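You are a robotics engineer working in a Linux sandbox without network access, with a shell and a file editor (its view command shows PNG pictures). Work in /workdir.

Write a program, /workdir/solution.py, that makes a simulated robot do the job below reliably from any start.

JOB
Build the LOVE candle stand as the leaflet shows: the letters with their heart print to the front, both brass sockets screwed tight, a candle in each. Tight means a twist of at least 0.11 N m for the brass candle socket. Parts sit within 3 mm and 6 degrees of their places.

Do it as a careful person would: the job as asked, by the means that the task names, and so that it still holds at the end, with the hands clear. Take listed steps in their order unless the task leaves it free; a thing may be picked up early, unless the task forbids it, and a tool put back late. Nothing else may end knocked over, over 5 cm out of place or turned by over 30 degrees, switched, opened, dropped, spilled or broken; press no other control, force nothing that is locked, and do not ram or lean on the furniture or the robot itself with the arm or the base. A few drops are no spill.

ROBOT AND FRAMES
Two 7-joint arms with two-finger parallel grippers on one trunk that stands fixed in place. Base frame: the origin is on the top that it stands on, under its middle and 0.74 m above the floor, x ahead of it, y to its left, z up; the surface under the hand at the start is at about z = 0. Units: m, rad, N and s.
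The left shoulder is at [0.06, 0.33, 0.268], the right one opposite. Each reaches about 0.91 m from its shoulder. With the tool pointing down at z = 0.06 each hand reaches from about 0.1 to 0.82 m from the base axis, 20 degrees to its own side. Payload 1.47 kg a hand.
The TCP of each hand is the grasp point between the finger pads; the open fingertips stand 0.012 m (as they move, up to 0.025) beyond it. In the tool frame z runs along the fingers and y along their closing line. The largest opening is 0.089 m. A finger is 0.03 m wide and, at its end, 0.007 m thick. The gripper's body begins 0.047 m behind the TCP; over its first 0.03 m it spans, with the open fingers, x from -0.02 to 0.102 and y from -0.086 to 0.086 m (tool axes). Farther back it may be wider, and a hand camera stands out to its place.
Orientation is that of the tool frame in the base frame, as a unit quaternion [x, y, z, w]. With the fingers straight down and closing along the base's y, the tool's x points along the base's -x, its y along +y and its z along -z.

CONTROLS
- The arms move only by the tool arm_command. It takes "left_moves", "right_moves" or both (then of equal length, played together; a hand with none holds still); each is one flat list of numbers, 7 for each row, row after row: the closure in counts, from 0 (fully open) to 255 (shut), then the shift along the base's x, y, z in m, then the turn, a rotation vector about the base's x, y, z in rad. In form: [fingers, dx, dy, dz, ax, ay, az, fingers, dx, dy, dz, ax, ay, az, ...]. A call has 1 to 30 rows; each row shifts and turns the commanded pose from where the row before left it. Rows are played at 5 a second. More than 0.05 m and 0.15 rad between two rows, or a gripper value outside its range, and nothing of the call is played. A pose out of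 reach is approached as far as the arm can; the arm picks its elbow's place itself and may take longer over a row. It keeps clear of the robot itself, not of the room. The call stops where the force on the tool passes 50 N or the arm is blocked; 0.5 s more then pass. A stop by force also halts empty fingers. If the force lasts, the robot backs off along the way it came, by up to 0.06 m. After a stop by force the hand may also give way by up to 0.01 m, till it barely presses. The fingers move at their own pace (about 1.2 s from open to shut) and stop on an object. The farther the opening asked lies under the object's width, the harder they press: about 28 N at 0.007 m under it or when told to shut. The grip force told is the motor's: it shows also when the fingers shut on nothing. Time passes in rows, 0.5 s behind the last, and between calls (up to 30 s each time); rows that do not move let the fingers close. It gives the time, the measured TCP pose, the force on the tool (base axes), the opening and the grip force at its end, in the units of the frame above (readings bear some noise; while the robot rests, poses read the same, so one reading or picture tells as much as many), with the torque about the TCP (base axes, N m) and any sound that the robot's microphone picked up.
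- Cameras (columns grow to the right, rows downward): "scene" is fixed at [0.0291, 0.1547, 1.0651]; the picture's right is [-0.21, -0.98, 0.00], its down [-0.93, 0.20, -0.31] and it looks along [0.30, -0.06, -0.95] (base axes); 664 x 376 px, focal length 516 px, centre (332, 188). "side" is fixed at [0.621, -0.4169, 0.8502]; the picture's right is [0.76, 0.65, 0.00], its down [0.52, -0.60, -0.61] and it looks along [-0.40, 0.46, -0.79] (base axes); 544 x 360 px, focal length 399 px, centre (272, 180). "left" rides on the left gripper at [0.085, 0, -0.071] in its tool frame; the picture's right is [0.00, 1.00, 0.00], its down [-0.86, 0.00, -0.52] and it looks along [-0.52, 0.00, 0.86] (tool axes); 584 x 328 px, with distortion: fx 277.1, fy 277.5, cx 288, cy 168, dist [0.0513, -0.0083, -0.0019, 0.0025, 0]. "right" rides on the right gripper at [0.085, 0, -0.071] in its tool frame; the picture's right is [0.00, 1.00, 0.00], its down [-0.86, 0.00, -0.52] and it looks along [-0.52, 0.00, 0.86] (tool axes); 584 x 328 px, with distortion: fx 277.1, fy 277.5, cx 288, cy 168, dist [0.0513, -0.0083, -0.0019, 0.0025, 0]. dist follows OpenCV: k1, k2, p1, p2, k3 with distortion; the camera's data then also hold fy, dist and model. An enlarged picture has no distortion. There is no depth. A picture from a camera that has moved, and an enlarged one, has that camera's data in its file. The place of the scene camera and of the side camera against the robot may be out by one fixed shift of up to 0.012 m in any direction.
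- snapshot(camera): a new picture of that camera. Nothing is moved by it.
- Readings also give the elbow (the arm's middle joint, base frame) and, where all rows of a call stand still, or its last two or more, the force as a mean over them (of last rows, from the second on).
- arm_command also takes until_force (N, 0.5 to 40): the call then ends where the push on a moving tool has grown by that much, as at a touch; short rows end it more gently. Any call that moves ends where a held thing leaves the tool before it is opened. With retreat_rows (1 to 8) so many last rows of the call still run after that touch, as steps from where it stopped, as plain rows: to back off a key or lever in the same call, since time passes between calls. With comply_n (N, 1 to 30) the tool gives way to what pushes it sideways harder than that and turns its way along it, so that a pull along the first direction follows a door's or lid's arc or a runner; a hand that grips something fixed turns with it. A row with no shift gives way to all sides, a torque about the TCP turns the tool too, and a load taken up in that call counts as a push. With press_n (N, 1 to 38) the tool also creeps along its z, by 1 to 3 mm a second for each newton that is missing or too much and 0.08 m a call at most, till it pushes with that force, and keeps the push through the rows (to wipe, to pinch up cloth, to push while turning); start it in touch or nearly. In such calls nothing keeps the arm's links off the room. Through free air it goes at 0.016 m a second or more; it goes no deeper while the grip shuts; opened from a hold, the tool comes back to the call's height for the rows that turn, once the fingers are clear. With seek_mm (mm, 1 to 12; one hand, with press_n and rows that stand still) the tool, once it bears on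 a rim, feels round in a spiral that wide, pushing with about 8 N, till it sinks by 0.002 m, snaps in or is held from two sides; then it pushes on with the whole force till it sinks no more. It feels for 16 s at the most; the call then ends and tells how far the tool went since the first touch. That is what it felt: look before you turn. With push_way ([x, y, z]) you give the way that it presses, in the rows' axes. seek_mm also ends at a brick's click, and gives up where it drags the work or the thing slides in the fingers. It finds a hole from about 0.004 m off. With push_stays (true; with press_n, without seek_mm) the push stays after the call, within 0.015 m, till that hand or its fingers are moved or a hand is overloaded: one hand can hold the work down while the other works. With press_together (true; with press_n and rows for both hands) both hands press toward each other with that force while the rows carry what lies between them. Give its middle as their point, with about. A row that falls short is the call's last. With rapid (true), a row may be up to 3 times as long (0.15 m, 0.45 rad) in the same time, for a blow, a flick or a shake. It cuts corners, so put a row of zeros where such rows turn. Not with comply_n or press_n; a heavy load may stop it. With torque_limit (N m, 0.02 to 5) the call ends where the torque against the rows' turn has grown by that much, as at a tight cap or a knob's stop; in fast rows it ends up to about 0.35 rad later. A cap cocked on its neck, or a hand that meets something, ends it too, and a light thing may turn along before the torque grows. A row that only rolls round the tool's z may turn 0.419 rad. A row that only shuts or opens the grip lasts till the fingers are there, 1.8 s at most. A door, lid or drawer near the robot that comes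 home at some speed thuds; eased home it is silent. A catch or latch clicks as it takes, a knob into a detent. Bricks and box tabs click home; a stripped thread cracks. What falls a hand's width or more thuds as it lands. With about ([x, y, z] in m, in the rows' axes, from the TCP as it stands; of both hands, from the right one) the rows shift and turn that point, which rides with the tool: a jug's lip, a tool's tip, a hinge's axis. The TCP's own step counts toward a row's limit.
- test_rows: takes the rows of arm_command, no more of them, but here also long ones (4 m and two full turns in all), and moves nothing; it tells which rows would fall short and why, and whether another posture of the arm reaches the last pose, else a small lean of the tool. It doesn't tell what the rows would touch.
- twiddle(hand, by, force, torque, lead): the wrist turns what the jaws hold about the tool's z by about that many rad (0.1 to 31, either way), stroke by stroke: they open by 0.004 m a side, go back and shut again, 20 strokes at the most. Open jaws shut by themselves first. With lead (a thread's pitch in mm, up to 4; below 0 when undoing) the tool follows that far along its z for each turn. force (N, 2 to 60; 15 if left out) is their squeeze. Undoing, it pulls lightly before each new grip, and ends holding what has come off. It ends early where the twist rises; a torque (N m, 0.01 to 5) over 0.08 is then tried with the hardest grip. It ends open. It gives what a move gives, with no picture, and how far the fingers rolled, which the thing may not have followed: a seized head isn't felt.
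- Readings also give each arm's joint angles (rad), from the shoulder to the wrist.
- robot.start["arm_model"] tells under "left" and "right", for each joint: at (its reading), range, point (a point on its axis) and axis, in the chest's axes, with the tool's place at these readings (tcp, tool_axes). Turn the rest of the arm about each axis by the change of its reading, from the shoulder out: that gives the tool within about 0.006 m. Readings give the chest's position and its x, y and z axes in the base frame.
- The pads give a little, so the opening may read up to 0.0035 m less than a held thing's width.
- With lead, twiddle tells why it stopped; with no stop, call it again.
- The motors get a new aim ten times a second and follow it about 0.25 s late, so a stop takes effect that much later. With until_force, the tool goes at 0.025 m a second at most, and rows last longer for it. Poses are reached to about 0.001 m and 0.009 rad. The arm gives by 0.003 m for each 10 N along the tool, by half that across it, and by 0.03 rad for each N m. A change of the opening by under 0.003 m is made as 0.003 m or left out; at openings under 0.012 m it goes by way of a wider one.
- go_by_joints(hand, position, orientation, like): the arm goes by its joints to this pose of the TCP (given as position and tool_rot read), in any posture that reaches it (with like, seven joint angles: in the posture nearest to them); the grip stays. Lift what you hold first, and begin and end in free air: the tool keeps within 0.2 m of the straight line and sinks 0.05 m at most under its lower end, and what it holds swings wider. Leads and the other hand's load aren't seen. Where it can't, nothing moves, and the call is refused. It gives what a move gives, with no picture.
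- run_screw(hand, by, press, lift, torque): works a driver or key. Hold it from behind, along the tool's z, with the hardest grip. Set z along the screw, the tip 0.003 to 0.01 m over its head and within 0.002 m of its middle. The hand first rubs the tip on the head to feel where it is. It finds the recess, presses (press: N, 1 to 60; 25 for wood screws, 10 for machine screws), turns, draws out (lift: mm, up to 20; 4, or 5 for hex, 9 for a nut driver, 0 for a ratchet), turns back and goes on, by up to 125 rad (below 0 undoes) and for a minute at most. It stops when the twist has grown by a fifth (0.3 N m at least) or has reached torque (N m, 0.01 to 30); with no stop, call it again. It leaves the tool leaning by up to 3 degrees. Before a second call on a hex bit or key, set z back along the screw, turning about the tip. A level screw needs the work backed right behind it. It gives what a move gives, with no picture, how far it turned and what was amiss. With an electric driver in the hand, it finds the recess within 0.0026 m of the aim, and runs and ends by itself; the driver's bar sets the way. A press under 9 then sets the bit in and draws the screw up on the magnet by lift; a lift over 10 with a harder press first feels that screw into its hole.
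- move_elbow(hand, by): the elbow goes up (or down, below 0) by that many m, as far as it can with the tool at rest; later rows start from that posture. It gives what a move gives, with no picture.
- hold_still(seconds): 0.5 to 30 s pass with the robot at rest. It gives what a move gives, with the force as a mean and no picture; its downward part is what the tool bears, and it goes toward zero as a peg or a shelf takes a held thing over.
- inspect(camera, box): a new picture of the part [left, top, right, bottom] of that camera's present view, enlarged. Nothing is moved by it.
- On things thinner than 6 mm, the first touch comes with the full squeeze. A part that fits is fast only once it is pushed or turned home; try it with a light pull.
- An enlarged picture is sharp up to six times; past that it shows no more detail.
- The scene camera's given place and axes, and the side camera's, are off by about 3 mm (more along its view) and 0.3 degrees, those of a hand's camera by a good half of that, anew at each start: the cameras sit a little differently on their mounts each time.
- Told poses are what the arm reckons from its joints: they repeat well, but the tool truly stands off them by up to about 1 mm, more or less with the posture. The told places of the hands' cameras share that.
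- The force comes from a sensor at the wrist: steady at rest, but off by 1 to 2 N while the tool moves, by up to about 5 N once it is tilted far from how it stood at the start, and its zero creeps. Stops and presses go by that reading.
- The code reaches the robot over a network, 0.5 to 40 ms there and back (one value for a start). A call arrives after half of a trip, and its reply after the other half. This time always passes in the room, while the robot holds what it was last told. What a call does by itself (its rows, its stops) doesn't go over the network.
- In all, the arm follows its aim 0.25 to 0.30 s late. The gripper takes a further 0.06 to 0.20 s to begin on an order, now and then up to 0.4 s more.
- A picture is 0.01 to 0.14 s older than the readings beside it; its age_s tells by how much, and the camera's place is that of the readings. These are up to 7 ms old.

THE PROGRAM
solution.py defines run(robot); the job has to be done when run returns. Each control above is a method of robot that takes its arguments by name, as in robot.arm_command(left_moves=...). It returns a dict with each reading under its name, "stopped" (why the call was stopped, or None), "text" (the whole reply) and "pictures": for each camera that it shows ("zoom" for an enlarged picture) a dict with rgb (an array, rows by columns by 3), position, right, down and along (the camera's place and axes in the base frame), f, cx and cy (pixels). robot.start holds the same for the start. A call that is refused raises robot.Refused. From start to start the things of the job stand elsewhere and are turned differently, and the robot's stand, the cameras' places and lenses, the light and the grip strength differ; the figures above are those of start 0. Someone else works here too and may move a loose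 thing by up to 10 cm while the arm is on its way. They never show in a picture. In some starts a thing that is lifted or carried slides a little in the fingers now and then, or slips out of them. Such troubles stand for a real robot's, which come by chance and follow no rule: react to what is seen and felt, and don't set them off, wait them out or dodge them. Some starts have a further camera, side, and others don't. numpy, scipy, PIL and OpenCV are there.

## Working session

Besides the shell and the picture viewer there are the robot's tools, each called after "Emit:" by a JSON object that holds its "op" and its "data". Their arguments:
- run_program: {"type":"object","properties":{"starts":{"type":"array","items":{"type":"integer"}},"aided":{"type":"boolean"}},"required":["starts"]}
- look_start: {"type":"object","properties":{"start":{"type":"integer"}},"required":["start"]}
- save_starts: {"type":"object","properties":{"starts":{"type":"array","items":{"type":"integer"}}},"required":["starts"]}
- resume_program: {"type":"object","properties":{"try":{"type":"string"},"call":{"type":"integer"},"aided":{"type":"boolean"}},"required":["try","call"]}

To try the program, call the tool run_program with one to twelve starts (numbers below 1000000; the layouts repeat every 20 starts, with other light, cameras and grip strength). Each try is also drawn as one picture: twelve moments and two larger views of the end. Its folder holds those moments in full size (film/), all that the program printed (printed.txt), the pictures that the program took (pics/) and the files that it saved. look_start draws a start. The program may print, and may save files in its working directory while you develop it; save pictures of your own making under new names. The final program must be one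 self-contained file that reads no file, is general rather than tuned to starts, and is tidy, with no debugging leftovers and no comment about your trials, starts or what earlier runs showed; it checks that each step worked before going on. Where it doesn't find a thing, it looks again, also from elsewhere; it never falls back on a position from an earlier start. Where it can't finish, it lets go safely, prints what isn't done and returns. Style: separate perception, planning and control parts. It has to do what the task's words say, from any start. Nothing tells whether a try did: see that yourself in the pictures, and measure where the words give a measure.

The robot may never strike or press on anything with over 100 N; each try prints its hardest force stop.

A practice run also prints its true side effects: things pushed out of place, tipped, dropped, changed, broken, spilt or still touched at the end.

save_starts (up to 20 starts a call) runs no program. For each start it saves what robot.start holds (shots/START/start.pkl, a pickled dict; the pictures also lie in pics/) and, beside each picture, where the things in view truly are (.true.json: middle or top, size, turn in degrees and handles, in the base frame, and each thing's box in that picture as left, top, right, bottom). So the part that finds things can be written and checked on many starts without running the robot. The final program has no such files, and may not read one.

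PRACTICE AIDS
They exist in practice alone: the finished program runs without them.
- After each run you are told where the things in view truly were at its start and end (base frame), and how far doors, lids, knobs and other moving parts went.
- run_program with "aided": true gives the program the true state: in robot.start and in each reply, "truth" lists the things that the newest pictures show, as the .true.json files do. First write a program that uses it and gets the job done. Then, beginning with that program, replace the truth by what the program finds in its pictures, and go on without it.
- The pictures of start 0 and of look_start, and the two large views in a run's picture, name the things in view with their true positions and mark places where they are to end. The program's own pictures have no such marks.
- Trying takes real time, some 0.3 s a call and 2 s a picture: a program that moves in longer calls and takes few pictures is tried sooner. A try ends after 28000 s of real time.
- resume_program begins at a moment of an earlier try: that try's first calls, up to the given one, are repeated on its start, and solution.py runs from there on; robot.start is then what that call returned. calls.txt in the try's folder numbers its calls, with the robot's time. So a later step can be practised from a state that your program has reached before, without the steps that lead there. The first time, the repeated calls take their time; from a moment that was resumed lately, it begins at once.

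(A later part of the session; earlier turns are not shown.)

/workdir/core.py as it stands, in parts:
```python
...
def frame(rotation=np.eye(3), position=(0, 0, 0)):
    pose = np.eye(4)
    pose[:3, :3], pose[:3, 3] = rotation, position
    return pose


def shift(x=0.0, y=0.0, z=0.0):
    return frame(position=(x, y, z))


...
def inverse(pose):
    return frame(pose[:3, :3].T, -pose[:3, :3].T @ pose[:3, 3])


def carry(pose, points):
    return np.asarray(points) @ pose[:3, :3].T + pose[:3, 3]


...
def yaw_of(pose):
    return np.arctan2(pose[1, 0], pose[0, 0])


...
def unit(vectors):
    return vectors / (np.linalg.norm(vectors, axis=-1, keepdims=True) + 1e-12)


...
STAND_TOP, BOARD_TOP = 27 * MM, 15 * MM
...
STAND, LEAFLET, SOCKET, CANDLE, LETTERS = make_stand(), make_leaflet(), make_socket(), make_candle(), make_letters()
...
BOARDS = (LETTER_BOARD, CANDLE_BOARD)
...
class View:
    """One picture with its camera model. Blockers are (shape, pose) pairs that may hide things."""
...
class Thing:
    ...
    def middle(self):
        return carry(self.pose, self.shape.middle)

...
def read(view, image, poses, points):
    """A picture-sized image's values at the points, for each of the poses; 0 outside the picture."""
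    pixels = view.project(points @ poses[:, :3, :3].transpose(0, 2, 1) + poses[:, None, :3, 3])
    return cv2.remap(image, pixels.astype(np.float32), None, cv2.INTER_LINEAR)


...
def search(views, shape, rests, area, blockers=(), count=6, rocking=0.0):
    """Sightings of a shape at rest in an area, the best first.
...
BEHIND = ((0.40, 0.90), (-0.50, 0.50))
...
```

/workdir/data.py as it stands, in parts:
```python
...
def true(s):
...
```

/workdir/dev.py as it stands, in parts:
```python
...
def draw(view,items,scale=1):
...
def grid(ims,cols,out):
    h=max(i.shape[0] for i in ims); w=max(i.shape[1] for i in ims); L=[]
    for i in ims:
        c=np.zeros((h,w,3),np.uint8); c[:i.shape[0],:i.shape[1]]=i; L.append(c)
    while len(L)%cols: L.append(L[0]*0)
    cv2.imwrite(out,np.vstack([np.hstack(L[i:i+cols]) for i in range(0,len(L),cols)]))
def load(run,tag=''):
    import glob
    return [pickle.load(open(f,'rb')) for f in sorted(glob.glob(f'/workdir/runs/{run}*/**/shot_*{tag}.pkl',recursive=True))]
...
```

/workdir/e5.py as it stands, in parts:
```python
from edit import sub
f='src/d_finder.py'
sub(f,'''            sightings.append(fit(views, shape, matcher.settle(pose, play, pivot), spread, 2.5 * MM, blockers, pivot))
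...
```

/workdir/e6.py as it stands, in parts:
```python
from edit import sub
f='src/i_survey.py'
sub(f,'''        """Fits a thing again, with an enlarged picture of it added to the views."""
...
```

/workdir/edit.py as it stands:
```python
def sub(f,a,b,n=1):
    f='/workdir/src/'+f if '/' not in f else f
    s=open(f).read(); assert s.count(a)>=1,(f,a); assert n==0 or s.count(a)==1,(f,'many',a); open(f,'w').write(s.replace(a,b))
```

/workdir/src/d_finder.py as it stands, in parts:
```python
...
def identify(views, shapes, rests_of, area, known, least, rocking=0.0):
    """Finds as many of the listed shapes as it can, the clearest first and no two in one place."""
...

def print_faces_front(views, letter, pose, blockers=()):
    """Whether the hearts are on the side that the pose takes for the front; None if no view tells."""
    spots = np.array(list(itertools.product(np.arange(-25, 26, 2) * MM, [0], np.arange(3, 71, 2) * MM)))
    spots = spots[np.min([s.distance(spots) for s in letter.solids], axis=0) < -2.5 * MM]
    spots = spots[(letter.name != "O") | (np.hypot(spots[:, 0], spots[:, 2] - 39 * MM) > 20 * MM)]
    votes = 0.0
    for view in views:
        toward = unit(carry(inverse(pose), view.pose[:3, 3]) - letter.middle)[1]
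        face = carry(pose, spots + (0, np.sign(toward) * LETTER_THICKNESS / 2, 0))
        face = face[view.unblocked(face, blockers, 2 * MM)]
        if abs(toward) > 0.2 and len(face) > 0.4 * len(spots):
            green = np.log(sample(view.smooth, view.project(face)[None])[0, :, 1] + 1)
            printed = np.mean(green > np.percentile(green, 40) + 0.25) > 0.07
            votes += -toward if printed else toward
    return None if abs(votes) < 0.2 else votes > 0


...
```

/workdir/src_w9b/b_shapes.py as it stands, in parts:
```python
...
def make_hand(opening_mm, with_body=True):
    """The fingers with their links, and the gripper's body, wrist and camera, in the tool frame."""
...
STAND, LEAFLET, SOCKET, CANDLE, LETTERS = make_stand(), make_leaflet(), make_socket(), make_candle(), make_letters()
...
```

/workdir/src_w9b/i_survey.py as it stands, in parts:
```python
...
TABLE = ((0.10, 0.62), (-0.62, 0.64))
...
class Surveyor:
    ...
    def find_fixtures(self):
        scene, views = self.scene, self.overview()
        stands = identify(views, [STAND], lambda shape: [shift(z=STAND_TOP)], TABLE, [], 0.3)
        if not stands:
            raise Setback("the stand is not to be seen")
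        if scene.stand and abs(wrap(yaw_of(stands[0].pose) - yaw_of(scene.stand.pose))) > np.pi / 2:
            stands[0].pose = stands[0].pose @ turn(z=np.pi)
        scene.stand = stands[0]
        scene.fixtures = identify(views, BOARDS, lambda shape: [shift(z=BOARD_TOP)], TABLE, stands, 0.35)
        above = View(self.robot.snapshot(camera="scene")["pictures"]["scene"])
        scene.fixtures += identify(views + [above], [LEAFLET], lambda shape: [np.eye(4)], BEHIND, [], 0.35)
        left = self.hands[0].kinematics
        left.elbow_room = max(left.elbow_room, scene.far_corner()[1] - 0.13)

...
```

Emit:
{"op": "run_program", "data": {"starts": [1042,1043,1049,1050,1053], "aided": false}}

```text
start 1042: the program ran to its end; ended at 828 s after 544 calls; force stops 0; side effects: none; picture: runs/053_start1042/film.png
truly, at the start (base frame, m): letter stand middle [0.266, -0.029, 0.017], turned -52.0 degrees; block letter l middle [0.353, 0.221, 0.045], turned -83.0 degrees; block letter o middle [0.244, 0.206, 0.045], turned -83.0 degrees; block letter v middle [0.34, 0.32, 0.045], turned -83.0 degrees; block letter e middle [0.231, 0.306, 0.045], turned -83.0 degrees; battery taper candle middle [0.38, -0.313, 0.063], turned -84.0 degrees; battery taper candle middle [0.389, -0.403, 0.063], turned -84.0 degrees; brass candle socket middle [0.285, -0.323, 0.032], turned -84.0 degrees; brass candle socket middle [0.294, -0.413, 0.032], turned -84.0 degrees; leaflet middle [0.574, -0.013, 0.133], turned -90.0 degrees; candle board middle [0.335, -0.363, 0.008], turned -84.0 degrees; letter board middle [0.292, 0.264, 0.008], turned -83.0 degrees
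truly, at the end (base frame, m): letter stand middle [0.267, -0.029, 0.017], turned -52.0 degrees; block letter l middle [0.22, 0.045, 0.057], turned -51.0 degrees; block letter o middle [0.256, -0.001, 0.057], turned -52.0 degrees; block letter v middle [0.292, -0.047, 0.057], turned -52.0 degrees; block letter e middle [0.327, -0.092, 0.057], turned -52.0 degrees; battery taper candle middle [0.36, -0.147, 0.099], turned 25.0 degrees; battery taper candle middle [0.175, 0.09, 0.099], turned 43.0 degrees; brass candle socket middle [0.359, -0.147, 0.044], turned 18.0 degrees; brass candle socket middle [0.175, 0.089, 0.044], turned 135.0 degrees; candle board middle [0.335, -0.363, 0.008], turned -84.0 degrees; letter board middle [0.292, 0.264, 0.008], turned -82.0 degrees
Setback: the E has slipped out of the fingers.
Done.

start 1043: the program ran to its end; ended at 1190 s after 742 calls; force stops 0; side effects: none; picture: runs/053_start1043/film.png
truly, at the start (base frame, m): letter stand middle [0.269, 0.029, 0.017], turned -79.0 degrees; block letter l middle [0.372, 0.336, 0.045], turned -70.0 degrees; block letter o middle [0.269, 0.298, 0.045], turned -70.0 degrees; block letter v middle [0.339, 0.43, 0.045], turned -70.0 degrees; block letter e middle [0.235, 0.393, 0.045], turned -70.0 degrees; battery taper candle middle [0.355, -0.209, 0.063], turned -91.0 degrees; battery taper candle middle [0.354, -0.299, 0.063], turned -91.0 degrees; brass candle socket middle [0.26, -0.208, 0.032], turned -91.0 degrees; brass candle socket middle [0.259, -0.298, 0.032], turned -91.0 degrees; leaflet middle [0.551, -0.009, 0.133], turned -88.0 degrees; letter board middle [0.304, 0.364, 0.008], turned -70.0 degrees; candle board middle [0.304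, -0.254, 0.008], turned -91.0 degrees
truly, at the end (base frame, m): letter stand middle [0.267, 0.031, 0.017], turned -80.0 degrees; block letter l middle [0.259, 0.118, 0.057], turned -79.0 degrees; block letter o middle [0.269, 0.06, 0.057], turned -79.0 degrees; block letter v middle [0.28, 0.004, 0.057], turned -80.0 degrees; block letter e middle [0.29, -0.053, 0.057], turned -80.0 degrees; battery taper candle middle [0.239, 0.179, 0.099], turned 0.0 degrees; battery taper candle middle [0.294, -0.116, 0.099], turned -27.0 degrees; brass candle socket middle [0.24, 0.179, 0.044], turned 179.0 degrees; brass candle socket middle [0.294, -0.116, 0.044], turned 134.0 degrees; letter board middle [0.303, 0.364, 0.008], turned -70.0 degrees; candle board middle [0.304, -0.254, 0.008], turned -91.0 degrees; leaflet middle [0.551, -0.009, 0.133], turned -88.0 degrees
Setback: the V has slipped out of the fingers.
Setback: the V has slipped out of the fingers.
Done.

start 1049: the program ran to its end; ended at 685 s after 462 calls; force stops 0; side effects: none; picture: runs/053_start1049/film.png
truly, at the start (base frame, m): letter stand middle [0.262, 0.009, 0.017], turned -81.0 degrees; block letter l middle [0.35, 0.26, 0.045], turned -90.0 degrees; block letter o middle [0.24, 0.26, 0.045], turned -90.0 degrees; block letter v middle [0.35, 0.36, 0.045], turned -90.0 degrees; block letter e middle [0.24, 0.36, 0.045], turned -90.0 degrees; battery taper candle middle [0.38, -0.287, 0.063], turned -100.0 degrees; battery taper candle middle [0.365, -0.376, 0.063], turned -100.0 degrees; brass candle socket middle [0.286, -0.271, 0.032], turned -100.0 degrees; brass candle socket middle [0.271, -0.36, 0.032], turned -100.0 degrees; leaflet middle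 [0.567, -0.037, 0.133], turned -91.0 degrees; letter board middle [0.295, 0.31, 0.008], turned -90.0 degrees; candle board middle [0.323, -0.323, 0.008], turned -100.0 degrees
truly, at the end (base frame, m): letter stand middle [0.261, 0.007, 0.017], turned -82.0 degrees; block letter l middle [0.257, 0.094, 0.057], turned -82.0 degrees; block letter o middle [0.265, 0.036, 0.057], turned -82.0 degrees; block letter v middle [0.273, -0.021, 0.057], turned -83.0 degrees; block letter e middle [0.281, -0.078, 0.057], turned -82.0 degrees; battery taper candle middle [0.282, -0.142, 0.099], turned -17.0 degrees; battery taper candle middle [0.241, 0.156, 0.099], turned -14.0 degrees; brass candle socket middle [0.241, 0.155, 0.044], turned -104.0 degrees; brass candle socket middle [0.282, -0.142, 0.044], turned -167.0 degrees; candle board middle [0.323, -0.323, 0.008], turned -100.0 degrees; letter board middle [0.295, 0.31, 0.008], turned -90.0 degrees; leaflet middle [0.567, -0.037, 0.133], turned -91.0 degrees
Done.

start 1050: the program ran to its end; ended at 690 s after 478 calls; force stops 0; side effects: none; picture: runs/053_start1050/film.png
truly, at the start (base frame, m): letter stand middle [0.335, 0.012, 0.017], turned -84.0 degrees; block letter l middle [0.349, 0.296, 0.045], turned -100.0 degrees; block letter o middle [0.24, 0.315, 0.045], turned -100.0 degrees; block letter v middle [0.367, 0.394, 0.045], turned -100.0 degrees; block letter e middle [0.259, 0.414, 0.045], turned -100.0 degrees; battery taper candle middle [0.378, -0.268, 0.063], turned -91.0 degrees; battery taper candle middle [0.377, -0.358, 0.063], turned -91.0 degrees; brass candle socket middle [0.283, -0.267, 0.032], turned -91.0 degrees; brass candle socket middle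 [0.282, -0.357, 0.032], turned -91.0 degrees; letter board middle [0.304, 0.355, 0.008], turned -100.0 degrees; leaflet middle [0.557, -0.015, 0.133], turned -86.0 degrees; candle board middle [0.328, -0.312, 0.008], turned -91.0 degrees
truly, at the end (base frame, m): letter stand middle [0.332, 0.014, 0.017], turned -85.0 degrees; block letter l middle [0.332, 0.102, 0.057], turned -86.0 degrees; block letter o middle [0.338, 0.043, 0.057], turned -85.0 degrees; block letter v middle [0.343, -0.014, 0.057], turned -85.0 degrees; block letter e middle [0.348, -0.072, 0.057], turned -84.0 degrees; battery taper candle middle [0.318, 0.164, 0.099], turned 1.0 degrees; battery taper candle middle [0.346, -0.135, 0.099], turned -25.0 degrees; brass candle socket middle [0.319, 0.163, 0.044], turned -129.0 degrees; brass candle socket middle [0.346, -0.135, 0.044], turned -150.0 degrees; candle board middle [0.328, -0.312, 0.008], turned -90.0 degrees; letter board middle [0.303, 0.355, 0.008], turned -100.0 degrees; leaflet middle [0.557, -0.015, 0.133], turned -86.0 degrees
Done.

start 1053: the program ran to its end; ended at 2707 s after 1833 calls; force stops 1, the hardest at 59 N; side effects: none; picture: runs/053_start1053/film.png
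truly, at the start (base frame, m): letter stand middle [0.332, -0.088, 0.017], turned -76.0 degrees; block letter l middle [0.35, 0.16, 0.045], turned -90.0 degrees; block letter o middle [0.24, 0.16, 0.045], turned -90.0 degrees; block letter v middle [0.35, 0.26, 0.045], turned -90.0 degrees; block letter e middle [0.24, 0.26, 0.045], turned -90.0 degrees; battery taper candle middle [0.345, -0.365, 0.063], turned -90.0 degrees; battery taper candle middle [0.345, -0.455, 0.063], turned -90.0 degrees; brass candle socket middle [0.253, -0.351, 0.032], turned 82.0 degrees; brass candle socket middle [0.269, -0.47, 0.032], turned 149.0 degrees; leaflet middle [0.558, -0.072, 0.133], turned -90.0 degrees; candle board middle [0.295, -0.41, 0.008], turned -90.0 degrees; letter board middle [0.295, 0.21, 0.008], turned -90.0 degrees
truly, at the end (base frame, m): letter stand middle [0.332, -0.084, 0.017], turned -77.0 degrees; block letter l middle [0.32, 0.003, 0.057], turned -77.0 degrees; block letter o middle [0.333, -0.054, 0.057], turned -77.0 degrees; block letter v middle [0.346, -0.11, 0.057], turned -76.0 degrees; block letter e middle [0.25, 0.485, 0.006], turned 8.0 degrees; battery taper candle middle [0.345, -0.365, 0.063], turned -90.0 degrees; battery taper candle middle [0.345, -0.455, 0.063], turned -90.0 degrees; brass candle socket middle [0.366, -0.23, 0.044], turned -14.0 degrees; brass candle socket middle [0.297, 0.062, 0.044], turned 97.0 degrees; candle board middle [0.295, -0.41, 0.008], turned -90.0 degrees; letter board middle [0.294, 0.21, 0.008], turned -90.0 degrees
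Setback: the E has slipped out of the fingers.
Setback: the letter E is not to be seen.
Setback: the left hand did not get there: stopped (left hand): the force on the tool passed its limit at 59 N (the readings are from after the stop); the commanded pose is now the measured one.
Setback: the letter E is not to be seen.
Setback: the letter E is not to be seen.
Setback: the letter E is not to be seen.
Not done: letter E, candle by the L, candle by the E
```

View /workdir/runs/053_start1053/film.png

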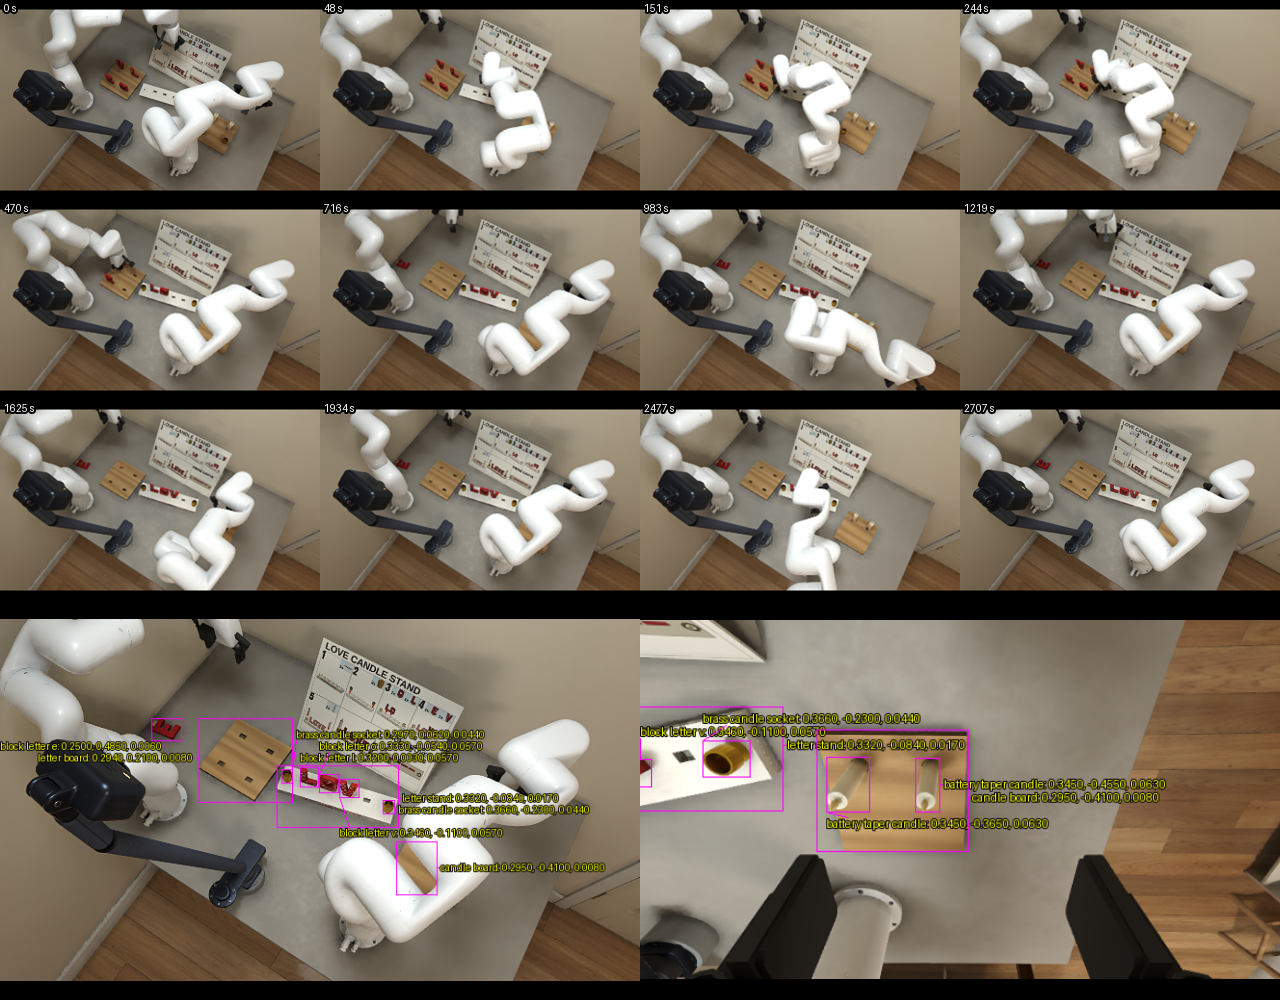

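View /workdir/runs/052_start4/pics/000_scene.png

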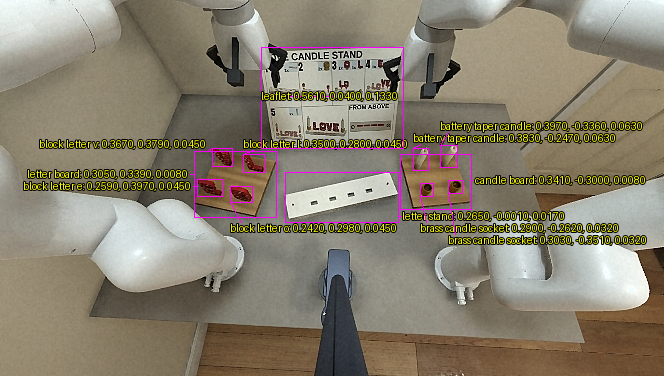

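```bash
cd /workdir && ls runs/053_start1053 runs/053_start1053/film; ls runs/053_start1053/pics | wc -l; ls runs/053_start1053/pics | sed -n '1,6p;300,310p'; cat runs/053_start1053/printed.txt; grep -v "arm_command$\|go_by_joints$\|inspect$\|snapshot$" runs/053_start1053/calls.txt | head
```

```text
runs/053_start1053:
calls.txt
film
film.png
pics
printed.txt
solution.py

runs/053_start1053/film:
00_0s.png
01_48s.png
02_151s.png
03_244s.png
04_470s.png
05_716s.png
06_983s.png
07_1219s.png
08_1625s.png
09_1934s.png
10_2477s.png
11_2707s.png
1006
000_left.json
000_left.png
000_right.json
000_right.png
000_scene.json
000_scene.png
1418_zoom.png
1424_zoom.json
1424_zoom.png
1426_zoom.json
1426_zoom.png
1431_zoom.json
1431_zoom.png
1435_zoom.json
1435_zoom.png
1437_zoom.json
1437_zoom.png
Setback: the E has slipped out of the fingers.
Setback: the letter E is not to be seen.
Setback: the left hand did not get there: stopped (left hand): the force on the tool passed its limit at 59 N (the readings are from after the stop); the commanded pose is now the measured one.
Setback: the letter E is not to be seen.
Setback: the letter E is not to be seen.
Setback: the letter E is not to be seen.
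Not done: letter E, candle by the L, candle by the E
```

```bash
cd /workdir/runs/053_start1053 && python - <<'EOF'
import json,glob,os,numpy as np
T={int(l.split()[0]):(l.split()[1],l.split()[3]) for l in open('calls.txt')}
print([ (os.path.basename(f),T.get(int(os.path.basename(f).split('_')[0]))) for f in sorted(glob.glob('pics/*scene.json'),key=lambda f:int(os.path.basename(f).split('_')[0]))])
print(open('pics/1424_zoom.json').read()[:700])
fs=sorted(glob.glob('pics/*.json'),key=lambda f:int(os.path.basename(f).split('_')[0]))
for f in fs:
    n=int(os.path.basename(f).split('_')[0])
    if n in T and 500<float(T[n][0])<600:
        d=json.load(open(f)); print(os.path.basename(f),T[n],np.round(d['position'],3))
EOF
awk '$2>505 && $2<560' calls.txt | tr '\n' ';'
```

```text
[('000_scene.json', None), ('016_scene.json', ('33.1', 'arm_command')), ('411_scene.json', ('597.4', 'arm_command')), ('757_scene.json', ('1102.7', 'go_by_joints')), ('898_scene.json', ('1317.1', 'go_by_joints')), ('1238_scene.json', ('1813.3', 'go_by_joints')), ('1576_scene.json', ('2311.6', 'inspect'))]
{"position": [0.4061, -0.0456, 0.2756], "right": [0.4005, 0.9163, 0.0015], "down": [0.7849, -0.3439, 0.5152], "along": [0.4727, -0.2052, -0.8571], "f": 380.2, "cx": 297.3, "cy": 163.8, "age_s": 0.043}
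345_zoom.json ('513.3', 'arm_command') [ 0.339 -0.139  0.165]
346_zoom.json ('513.3', 'inspect') [ 0.339 -0.139  0.165]
351_zoom.json ('520.4', 'arm_command') [ 0.349 -0.13   0.214]
355_zoom.json ('523.8', 'inspect') [0.348 0.175 0.292]
357_zoom.json ('527.8', 'arm_command') [0.348 0.176 0.199]
361_zoom.json ('533.8', 'arm_command') [0.349 0.175 0.127]
363_zoom.json ('536.6', 'snapshot') [0.349 0.175 0.127]
366_zoom.json ('540.6', 'go_by_joints') [ 0.366 -0.193  0.224]
367_left.json ('543.8', 'go_by_joints') [ 0.366 -0.193  0.224]
370_zoom.json ('551.8', 'snapshot') [ 0.366 -0.193  0.154]
379_zoom.json ('563.4', 'arm_command') [ 0.366 -0.193  0.212]
384_zoom.json ('569.0', 'go_by_joints') [0.239 0.3   0.383]
386_zoom.json ('571.6', 'go_by_joints') [0.238 0.301 0.23 ]
389_zoom.json ('575.6', 'arm_command') [0.238 0.301 0.163]
396_zoom.json ('584.2', 'go_by_joints') [0.24  0.3   0.163]
400_left.json ('587.1', 'arm_command') [0.504 0.318 0.372]
404_right.json ('590.6', 'arm_command') [ 0.506 -0.482  0.37 ]
406_left.json ('593.7', 'arm_command') [0.523 0.14  0.372]
409_right.json ('595.4', 'inspect') [ 0.525 -0.141  0.37 ]
411_scene.json ('597.4', 'arm_command') [-0.19  -0.356  1.324]
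414_zoom.json ('599.8', 'inspect') [ 0.484 -0.111  0.31 ]
341 506.0 s go_by_joints;342 507.1 s arm_command;343 510.1 s go_by_joints;344 510.1 s inspect;345 513.3 s arm_command;346 513.3 s inspect;347 514.3 s arm_command;348 518.2 s arm_command;349 518.3 s inspect;350 519.5 s arm_command;351 520.4 s arm_command;352 521.4 s arm_command;353 522.4 s arm_command;354 523.7 s arm_command;355 523.8 s inspect;356 525.8 s arm_command;357 527.8 s arm_command;358 530.3 s arm_command;359 530.4 s snapshot;360 532.3 s arm_command;361 533.8 s arm_command;362 536.6 s go_by_joints;363 536.6 s snapshot;364 538.7 s go_by_joints;365 538.7 s snapshot;366 540.6 s go_by_joints;367 543.8 s go_by_joints;368 543.8 s snapshot;369 547.0 s go_by_joints;370 551.8 s snapshot;371 554.6 s arm_command;372 557.6 s go_by_joints;373 557.6 s inspect;374 557.6 s inspect;375 559.3 s go_by_joints;376 559.4 s inspect;377 559.4 s inspect;
```

```bash
cd /workdir && cat > pv.py <<'EOF'
import sys,glob,cv2,json,numpy as np
run=sys.argv[1]; ims=[]
for a in sys.argv[2:]:
    for f in glob.glob(f'/workdir/runs/{run}/pics/{int(a):03d}_*.png'):
        im=cv2.resize(cv2.imread(f),(584,328)); d=json.load(open(f[:-3]+'json'))
        cv2.putText(im,f"{a} {np.round(d['position'],3)}",(4,16),0,.5,(255,0,0),2); ims.append(im)
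while len(ims)%3: ims.append(0*ims[0])
cv2.imwrite('/workdir/tmp/a.png',np.vstack([np.hstack(ims[i:i+3]) for i in range(0,len(ims),3)]))
EOF
python pv.py 053_start1053 384 386 389 396 400 411
```

```text
(no output)
```

View /workdir/tmp/a.png

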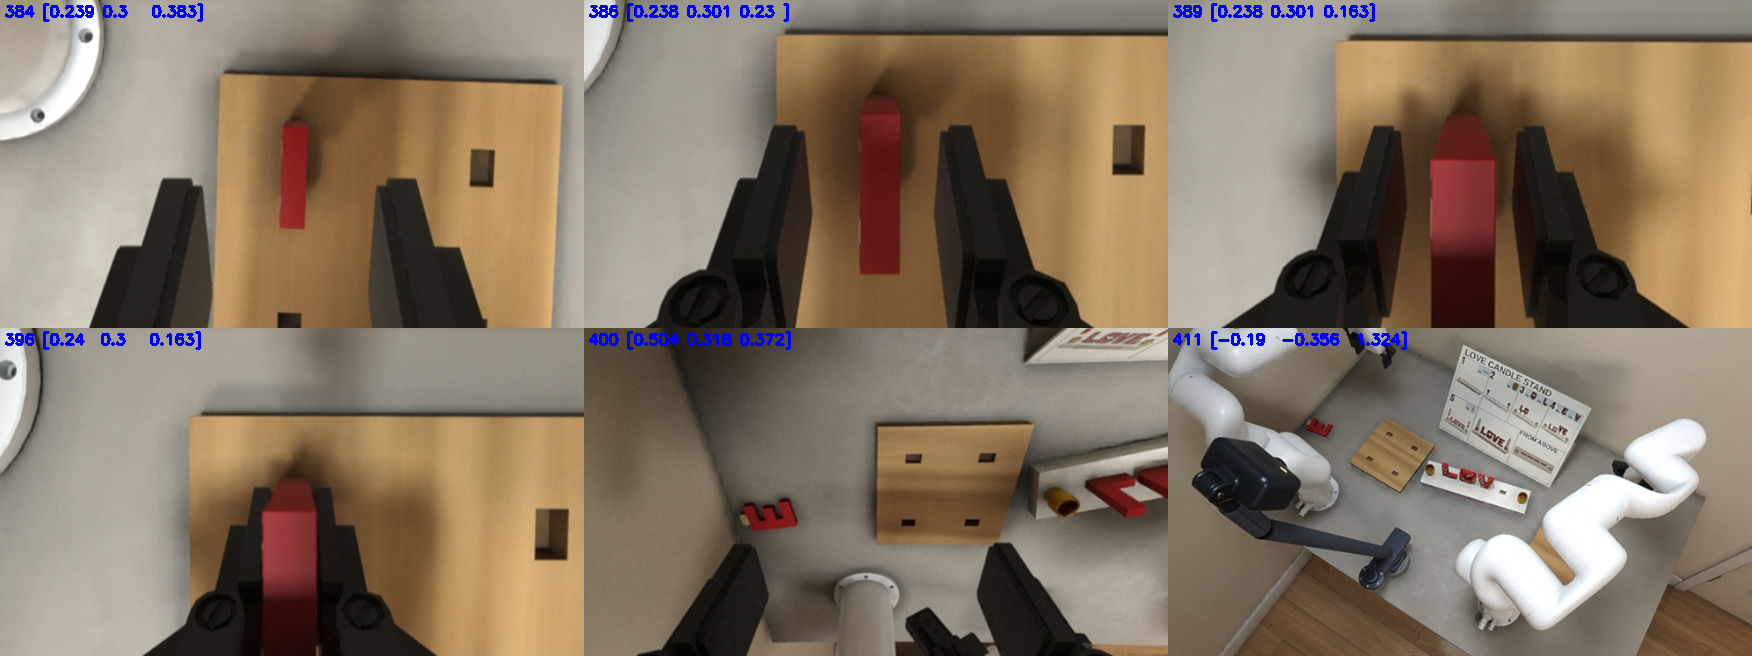

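```bash
cd /workdir/runs/053_start1053 && python - <<'EOF'
import json,glob,os,numpy as np
fs=sorted(glob.glob('pics/*.json'),key=lambda f:int(os.path.basename(f).split('_')[0]))
for f in fs:
    n=int(os.path.basename(f).split('_')[0])
    if 757<=n<=900:
        d=json.load(open(f)); print(os.path.basename(f)[:-5],np.round(d['position'],2),np.round(d['along'],1),end=' | ')
EOF
echo; grep -n snapshot calls.txt | awk '{printf "%s@%s ",$1,$2}' | cut -c1-1500
```

```text
757_scene [-0.19 -0.36  1.32] [ 0.3  0.2 -0.9] | 760_zoom [ 0.48 -0.11  0.31] [-0.5  0.1 -0.9] | 761_zoom [ 0.48 -0.11  0.31] [-0.5  0.1 -0.9] | 763_zoom [0.46 0.01 0.31] [-0.4 -0.3 -0.9] | 764_zoom [0.46 0.01 0.31] [-0.4 -0.3 -0.9] | 768_zoom [0.35 0.07 0.3 ] [-0.2  0.5 -0.9] | 770_zoom [0.45 0.24 0.3 ] [-0.5 -0.1 -0.9] | 772_zoom [0.43 0.14 0.3 ] [-0.5  0.2 -0.9] | 774_zoom [0.36 0.35 0.3 ] [-0.2 -0.5 -0.9] | 778_zoom [ 0.37 -0.54  0.3 ] [-0.3  0.4 -0.9] | 780_zoom [ 0.44 -0.35  0.3 ] [-0.5 -0.2 -0.9] | 785_zoom [0.38 0.2  0.28] [-0.5  0.2 -0.9] | 790_zoom [0.34 0.04 0.28] [-0.2  0.5 -0.9] | 794_zoom [0.44 0.21 0.28] [-0.5 -0.1 -0.9] | 796_zoom [0.42 0.11 0.28] [-0.4  0.3 -0.9] | 801_zoom [0.41 0.25 0.28] [-0.4  0.3 -0.9] | 803_zoom [0.45 0.35 0.28] [-0.5 -0.  -0.9] | 804_zoom [0.44 0.35 0.28] [-0.5 -0.  -0.9] | 812_zoom [0.49 0.06 0.28] [-0.3  0.5 -0.9] | 816_zoom [0.57 0.24 0.28] [-0.5 -0.2 -0.9] | 820_zoom [0.47 0.34 0.28] [-0.2 -0.5 -0.9] | 823_zoom [0.54 0.24 0.28] [-0.4  0.3 -0.9] | 825_zoom [0.57 0.35 0.28] [-0.5 -0.  -0.9] | 826_zoom [0.57 0.35 0.28] [-0.5 -0.  -0.9] | 830_zoom [0.42 0.19 0.28] [ 0.   0.5 -0.9] | 835_zoom [ 0.29 -0.11  0.28] [ 0.   0.5 -0.9] | 839_zoom [0.44 0.01 0.28] [-0.5  0.1 -0.9] | 841_zoom [ 0.39 -0.08  0.28] [-0.3  0.4 -0.9] | 847_zoom [ 0.29 -0.04  0.28] [-0.4  0.3 -0.9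] | 849_zoom [ 0.21 -0.11  0.28] [-0.2  0.5 -0.9] | 853_zoom [0.3  0.1  0.28] [-0.5 -0.2 -0.9] | 858_zoom [ 0.45 -0.11  0.28] [-0.1  0.5 -0.9] | 862_zoom [0.51 0.17 0.28] [-0.3 -0.4 -0.9] | 863_zoom [0.51 0.17 0.28] [-0.3 -0.4 -0.9] | 867_zoom [ 0.32 -0.08  0.28] [ 0.3  0.4 -0.9] | 872_zoom [0.58 0.34 0.28] [-0.1 -0.5 -0.9] | 874_zoom [0.48 0.33 0.28] [ 0.2 -0.5 -0.9] | 879_zoom [0.42 0.11 0.28] [ 0.4  0.3 -0.9] | 884_zoom [0.67 0.24 0.28] [-0.4  0.3 -0.9] | 889_left [0.5  0.32 0.37] [-0.5 -0.  -0.9] | 891_right [ 0.5  -0.48  0.37] [-0.5 -0.  -0.9] | 893_left [0.52 0.14 0.37] [-0.5 -0.2 -0.9] | 896_right [ 0.52 -0.14  0.37] [-0.5  0.2 -0.9] | 898_scene [-0.19 -0.36  1.32] [ 0.3  0.2 -0.9] | 
3:3@5.1 6:6@9.4 8:8@11.3 11:11@15.1 13:13@24.1 17:17@33.1 19:19@35.1 21:21@37.2 23:23@39.2 28:28@48.3 30:30@50.3 32:32@52.4 34:34@54.5 70:70@122.8 175:175@267.6 272:272@397.6 294:294@428.9 328:328@479.7 359:359@530.4 363:363@536.6 365:365@538.7 368:368@543.8 370:370@551.8 694:694@1018.8 698:698@1024.2 700:700@1026.1 703:703@1030.5 705:705@1039.0 834:834@1231.3 836:836@1232.1 838:838@1234.0 841:841@1238.5 843:843@1246.7 1166:1166@1718.6 1170:1170@1724.0 1172:1172@1726.1 1175:1175@1730.6 1177:1177@1739.7 1500:1500@2213.9 1504:1504@2219.4 1506:1506@2221.5 1509:1509@2226.0 1511:1511@2234.3 
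```

```bash
cd /workdir && cat > t_lf.py <<'EOF'
from dev import *
import glob,json,os,sys
np.set_printoptions(precision=3,suppress=True,linewidth=200)
def load(f):
    d=json.load(open(f[:-3]+'json')); d['rgb']=cv2.imread(f)[:,:,::-1]; return d
def rounds(run):
    fs=sorted(glob.glob(f'runs/{run}/pics/*.png'),key=lambda f:int(os.path.basename(f).split('_')[0]))
    for i,f in enumerate(fs):
        if f.endswith('scene.png') and i>5: yield fs[i-4:i+1]
MOUNT=frame(np.array([[0,1,0],[-.857,0,-.515],[-.515,0,.857]]).T,(0.085,0,-0.071))
def views_of(fs):
    vs=[View(load(f)) for f in fs]
    for v in vs[:4]: v.blockers=[(make_hand(89,False),v.told@inverse(MOUNT))]
    return vs
if __name__=='__main__':
  ims=[]
  for fs in rounds(sys.argv[1]):
    vs=views_of(fs)
    S=search(vs,LEAFLET,[np.eye(4)],BEHIND,[])
    print(os.path.basename(fs[-1]),[(round(s.support,2),s.middle[:2],round(np.degrees(yaw_of(s.pose)))) for s in S[:3]],carry(S[0].pose,LEAFLET.corners)[:,:2].max(axis=0))
    ims.append(draw(vs[-1],[(LEAFLET,S[0].pose)]))
  grid(ims,3,'tmp/a.png')
EOF
python t_lf.py 053_start1053; grep -n "def make_leaflet" -A12 src/b_shapes.py; python pv.py 053_start1053 872 874 879 884 889 898; cp tmp/a.png tmp/b.png; python t_lf.py 053_start1053 >/dev/null
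```

```text
016_scene.png [(np.float64(0.63), array([ 0.557, -0.071]), -91), (np.float64(0.31), array([0.398, 0.007]), -179), (np.float64(0.3), array([ 0.689, -0.025]), -37)] [0.656 0.14 ]
411_scene.png [(np.float64(0.62), array([ 0.557, -0.071]), -90), (np.float64(0.37), array([ 0.51 , -0.032]), 71), (np.float64(0.24), array([ 0.698, -0.025]), -35)] [0.655 0.139]
757_scene.png [(np.float64(0.75), array([ 0.669, -0.071]), 90), (np.float64(0.63), array([ 0.557, -0.072]), -91), (np.float64(0.29), array([ 0.695, -0.045]), -142)] [0.767 0.14 ]
898_scene.png [(np.float64(0.63), array([ 0.557, -0.071]), -91), (np.float64(0.5), array([ 0.556, -0.181]), -90), (np.float64(0.36), array([ 0.54 , -0.042]), 88)] [0.656 0.139]
1238_scene.png [(np.float64(0.63), array([ 0.557, -0.071]), -91), (np.float64(0.52), array([ 0.556, -0.181]), -90), (np.float64(0.28), array([ 0.708, -0.04 ]), -37)] [0.655 0.139]
1576_scene.png [(np.float64(0.63), array([ 0.557, -0.071]), -90), (np.float64(0.27), array([ 0.699, -0.026]), -37), (np.float64(0.23), array([ 0.429, -0.131]), 22)] [0.655 0.139]
142:def make_leaflet():
143-    """Origin: the middle of the sheet's lower edge. It leans back toward +y."""
144-    sheet = np.array([(-0.21, 0, 0), (0.21, 0, 0), (0.21, 0.155, 0.265), (-0.21, 0.155, 0.265)])
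145-    prop = [(-0.21, 0.193, 0), (0.21, 0.193, 0)]
146-    return Shape("leaflet", "paper", [np.vstack([sheet, prop])], loop(sheet, 10 * MM),
147-                 sections=[shift(y=1 * MM) @ turn(x=np.arctan2(0.265, 0.155))], grain=15 * MM)
148-
149-
150-def make_letter(name, outline, pieces, hole=()):
151-    """Origin: the middle of the tenon's root. x runs as read, the print faces -y. Sizes in mm."""
152-    def face(corners, side):
153-        return np.array([(x * MM, side * LETTER_THICKNESS / 2, z * MM) for x, z in corners])
154-
```

View /workdir/tmp/a.png

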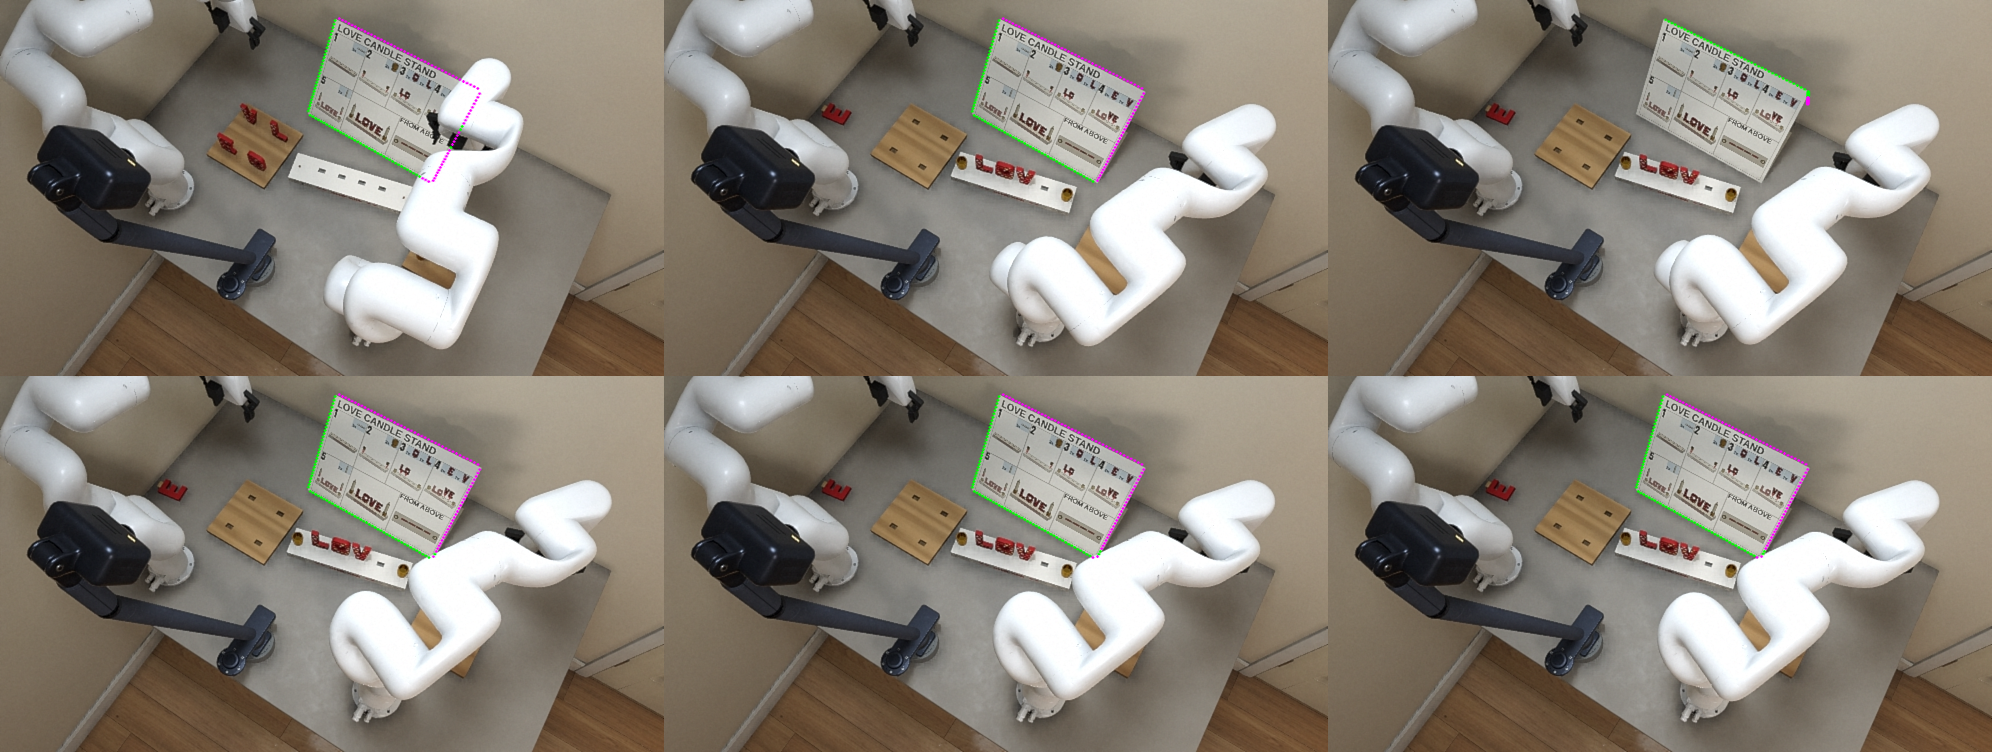

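View /workdir/tmp/b.png

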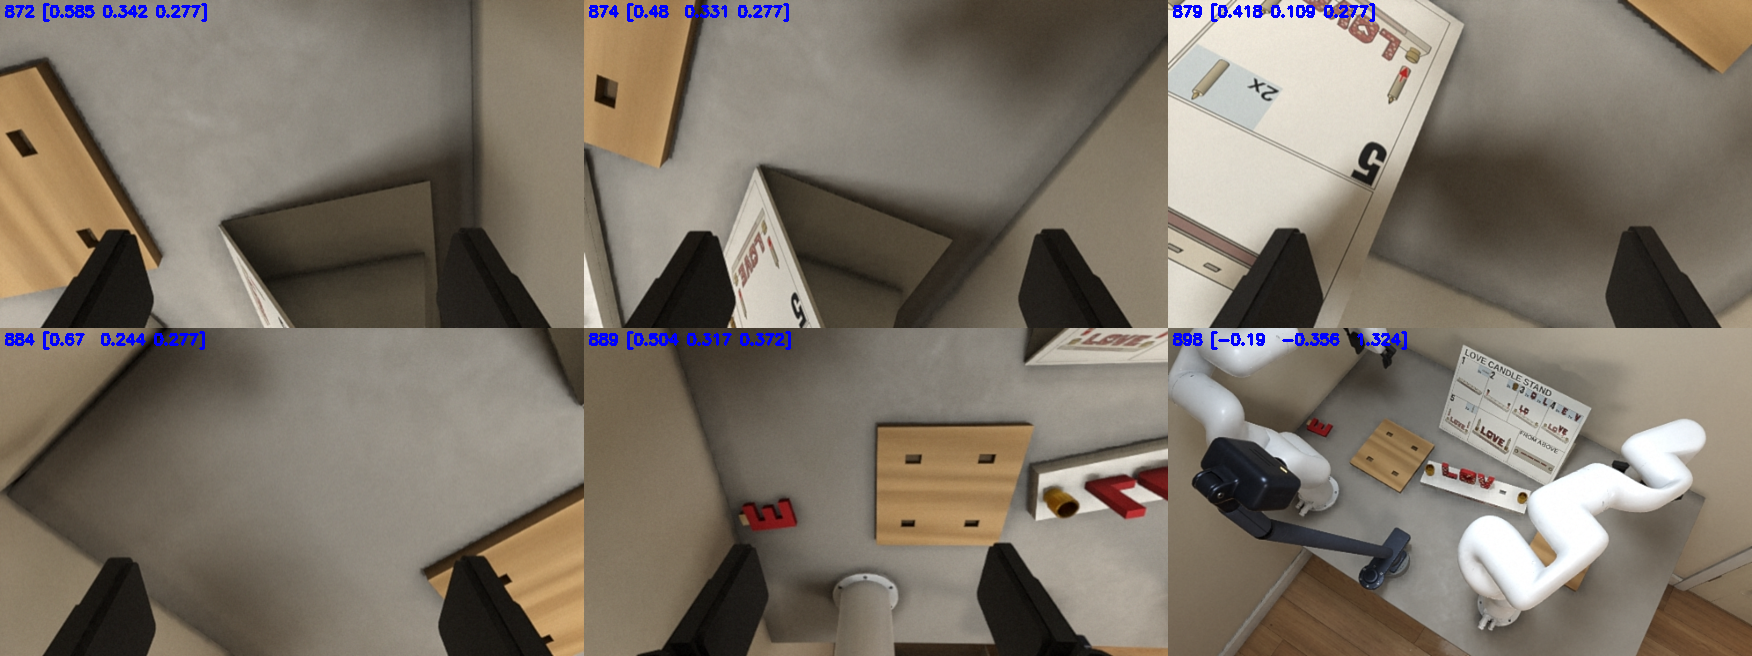

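```bash
cd /workdir && python - <<'EOF'
from edit import sub
sub('src/i_survey.py','''        scene.fixtures += identify(views + [above], [LEAFLET], lambda shape: [np.eye(4)], BEHIND, [], 0.35)
''','''        scene.fixtures += find_leaflet(views + [above], BEHIND) or known_leaflet
''')
sub('src/i_survey.py','''        scene.stand = stands[0]
''','''        scene.stand, known_leaflet = stands[0], [thing for thing in scene.fixtures if thing.shape is LEAFLET]
''')
sub('src/d_finder.py','''def print_faces_front(''','''def find_leaflet(views, area):
    """A list of the one best sighting of the leaflet whose printed side faces the robot, if there is any."""
    sightings = search(views, LEAFLET, [np.eye(4)], area)
    return [seen for seen in sightings if seen.support > 0.35 and unit(inverse(seen.pose)[:3, 3])[1] < -0.7][:1]


def print_faces_front(''')
EOF
sh build.sh; cat dev.py | head -20
cat > t_fx.py <<'EOF'
from t_lf import *
from data import true
from multiprocessing import Pool
def one(a):
    run,fs=a; vs=views_of(fs); T=true(int(run.split('start')[1])%20)
    st=identify(vs[:4],[STAND],lambda s:[shift(z=STAND_TOP)],TABLE,[],0.3)
    B=identify(vs[:4],BOARDS,lambda s:[shift(z=BOARD_TOP)],TABLE,st,0.35); Lf=find_leaflet(vs,BEHIND)
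    o=f'{run} {os.path.basename(fs[-1])[:4]} '; bad=len(B+Lf)<3 or not st
    for t in B+Lf:
        P=T[t.shape.name][0]; d=np.linalg.norm(t.middle-carry(P,t.shape.middle)); o+=f'{t.shape.name} s{t.support:.2f} d{d*1e3:.0f} | '; bad|=d>0.012
    return bad,o+(f'stand s{st[0].support:.2f}' if st else 'NO STAND'),[t.support for t in st+B+Lf]
jobs=[]
for r in sorted(os.listdir('runs')):
    if r[:3]>='040' and os.path.isdir(f'runs/{r}/pics'):
        R=[fs for fs in rounds(r) if all(f.endswith(('left.png','right.png')) for f in fs[:4])]
        jobs+=[(r,fs) for fs in R[:3]]
print(len(jobs),flush=True)
with Pool(2) as p:
    S=[]
    for bad,o,s in p.imap(one,jobs):
        if bad: print(o,flush=True)
        else: S.append(s)
print(len(S),np.min(S,axis=0))
EOF
timeout 570 python t_fx.py
```

```text
import pickle
from core import *
np.set_printoptions(precision=4,suppress=True,linewidth=200)
MOUNT=frame(np.column_stack([[0,1,0],[-0.8564,0,-0.5163],[-0.5163,0,0.8564]]),[0.085,0,-0.071])
class Dev:
    def __init__(s,robot):
        s.r=robot; s.s=robot.start; s.grip={'left':0,'right':0}; s.n=0; s.fix={'left':np.eye(4),'right':np.eye(4)}
    def tool(s,h): return frame(Rotation.from_quat(s.s[h+'_tool_rot']).as_matrix(),s.s[h+'_position'])
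    def rows(s,h,T,step=0.04,via=None):
        T0=s.tool(h); d=T[:3,3]-T0[:3,3]; rv=rotvec(T@inverse(T0)) if via is None else np.array(via)
        n=int(max(1,np.ceil(np.linalg.norm(d)/step),np.ceil(np.linalg.norm(rv)/0.14)))
        return [float(x) for _ in range(n) for x in [s.grip[h],*(d/n),*(rv/n)]]
    def cmd(s,h,rows,**k):
        s.s=s.r.arm_command(**{h+'_moves':[float(x) for x in rows]},**k)
        if s.s['stopped']: print('STOP',s.s['stopped'])
        return s.s
    def go(s,h,T,step=0.04,via=None,hold=1,**k):
        return s.cmd(h,s.rows(h,T,step,via)+[s.grip[h],0,0,0,0,0,0]*hold,**k)
    def fingers(s,h,c,n=2):
        s.grip[h]=c; return s.cmd(h,[c,0,0,0,0,0,0]*n)
60
046_start319 016_ candle board s0.73 d2 | letter board s0.41 d3 | leaflet s0.65 d16 | stand s0.65
046_start319 327_ candle board s0.78 d2 | letter board s0.51 d2 | leaflet s0.57 d16 | stand s0.63
046_start319 409_ candle board s0.82 d2 | letter board s0.53 d3 | leaflet s0.57 d16 | stand s0.61
046_start326 479_ letter board s0.74 d3 | candle board s0.67 d5 | leaflet s0.57 d12 | stand s0.65
046_start328 016_ candle board s0.80 d2 | letter board s0.69 d1 | leaflet s0.81 d17 | stand s0.64
046_start328 103_ candle board s0.67 d2 | letter board s0.60 d4 | leaflet s0.71 d16 | stand s0.72
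046_start328 478_ candle board s0.77 d2 | letter board s0.63 d5 | leaflet s0.81 d16 | stand s0.65
048_start328 1028 candle board s0.67 d2 | letter board s0.59 d5 | leaflet s0.78 d17 | stand s0.44
048_start328 1112 candle board s0.71 d2 | letter board s0.58 d5 | leaflet s0.81 d16 | stand s0.58
053_start1043 525_ candle board s0.79 d2 | letter board s0.71 d2 | leaflet s0.50 d114 | stand s0.57
50 [0.532 0.569 0.47  0.383]
```

```bash
cd /workdir && python t_lf.py 053_start1043
```

```text
016_scene.png [(np.float64(0.55), array([ 0.55 , -0.017]), -88), (np.float64(0.39), array([ 0.554, -0.121]), -88), (np.float64(0.36), array([ 0.654, -0.057]), -59)] [0.653 0.196]
525_scene.png [(np.float64(0.5), array([ 0.554, -0.122]), -88), (np.float64(0.49), array([ 0.55 , -0.017]), -88), (np.float64(0.34), array([0.656, 0.049]), -137)] [0.657 0.091]
581_scene.png [(np.float64(0.61), array([ 0.551, -0.017]), -89), (np.float64(0.46), array([ 0.554, -0.122]), -88), (np.float64(0.29), array([ 0.284, -0.06 ]), 0)] [0.653 0.195]
```

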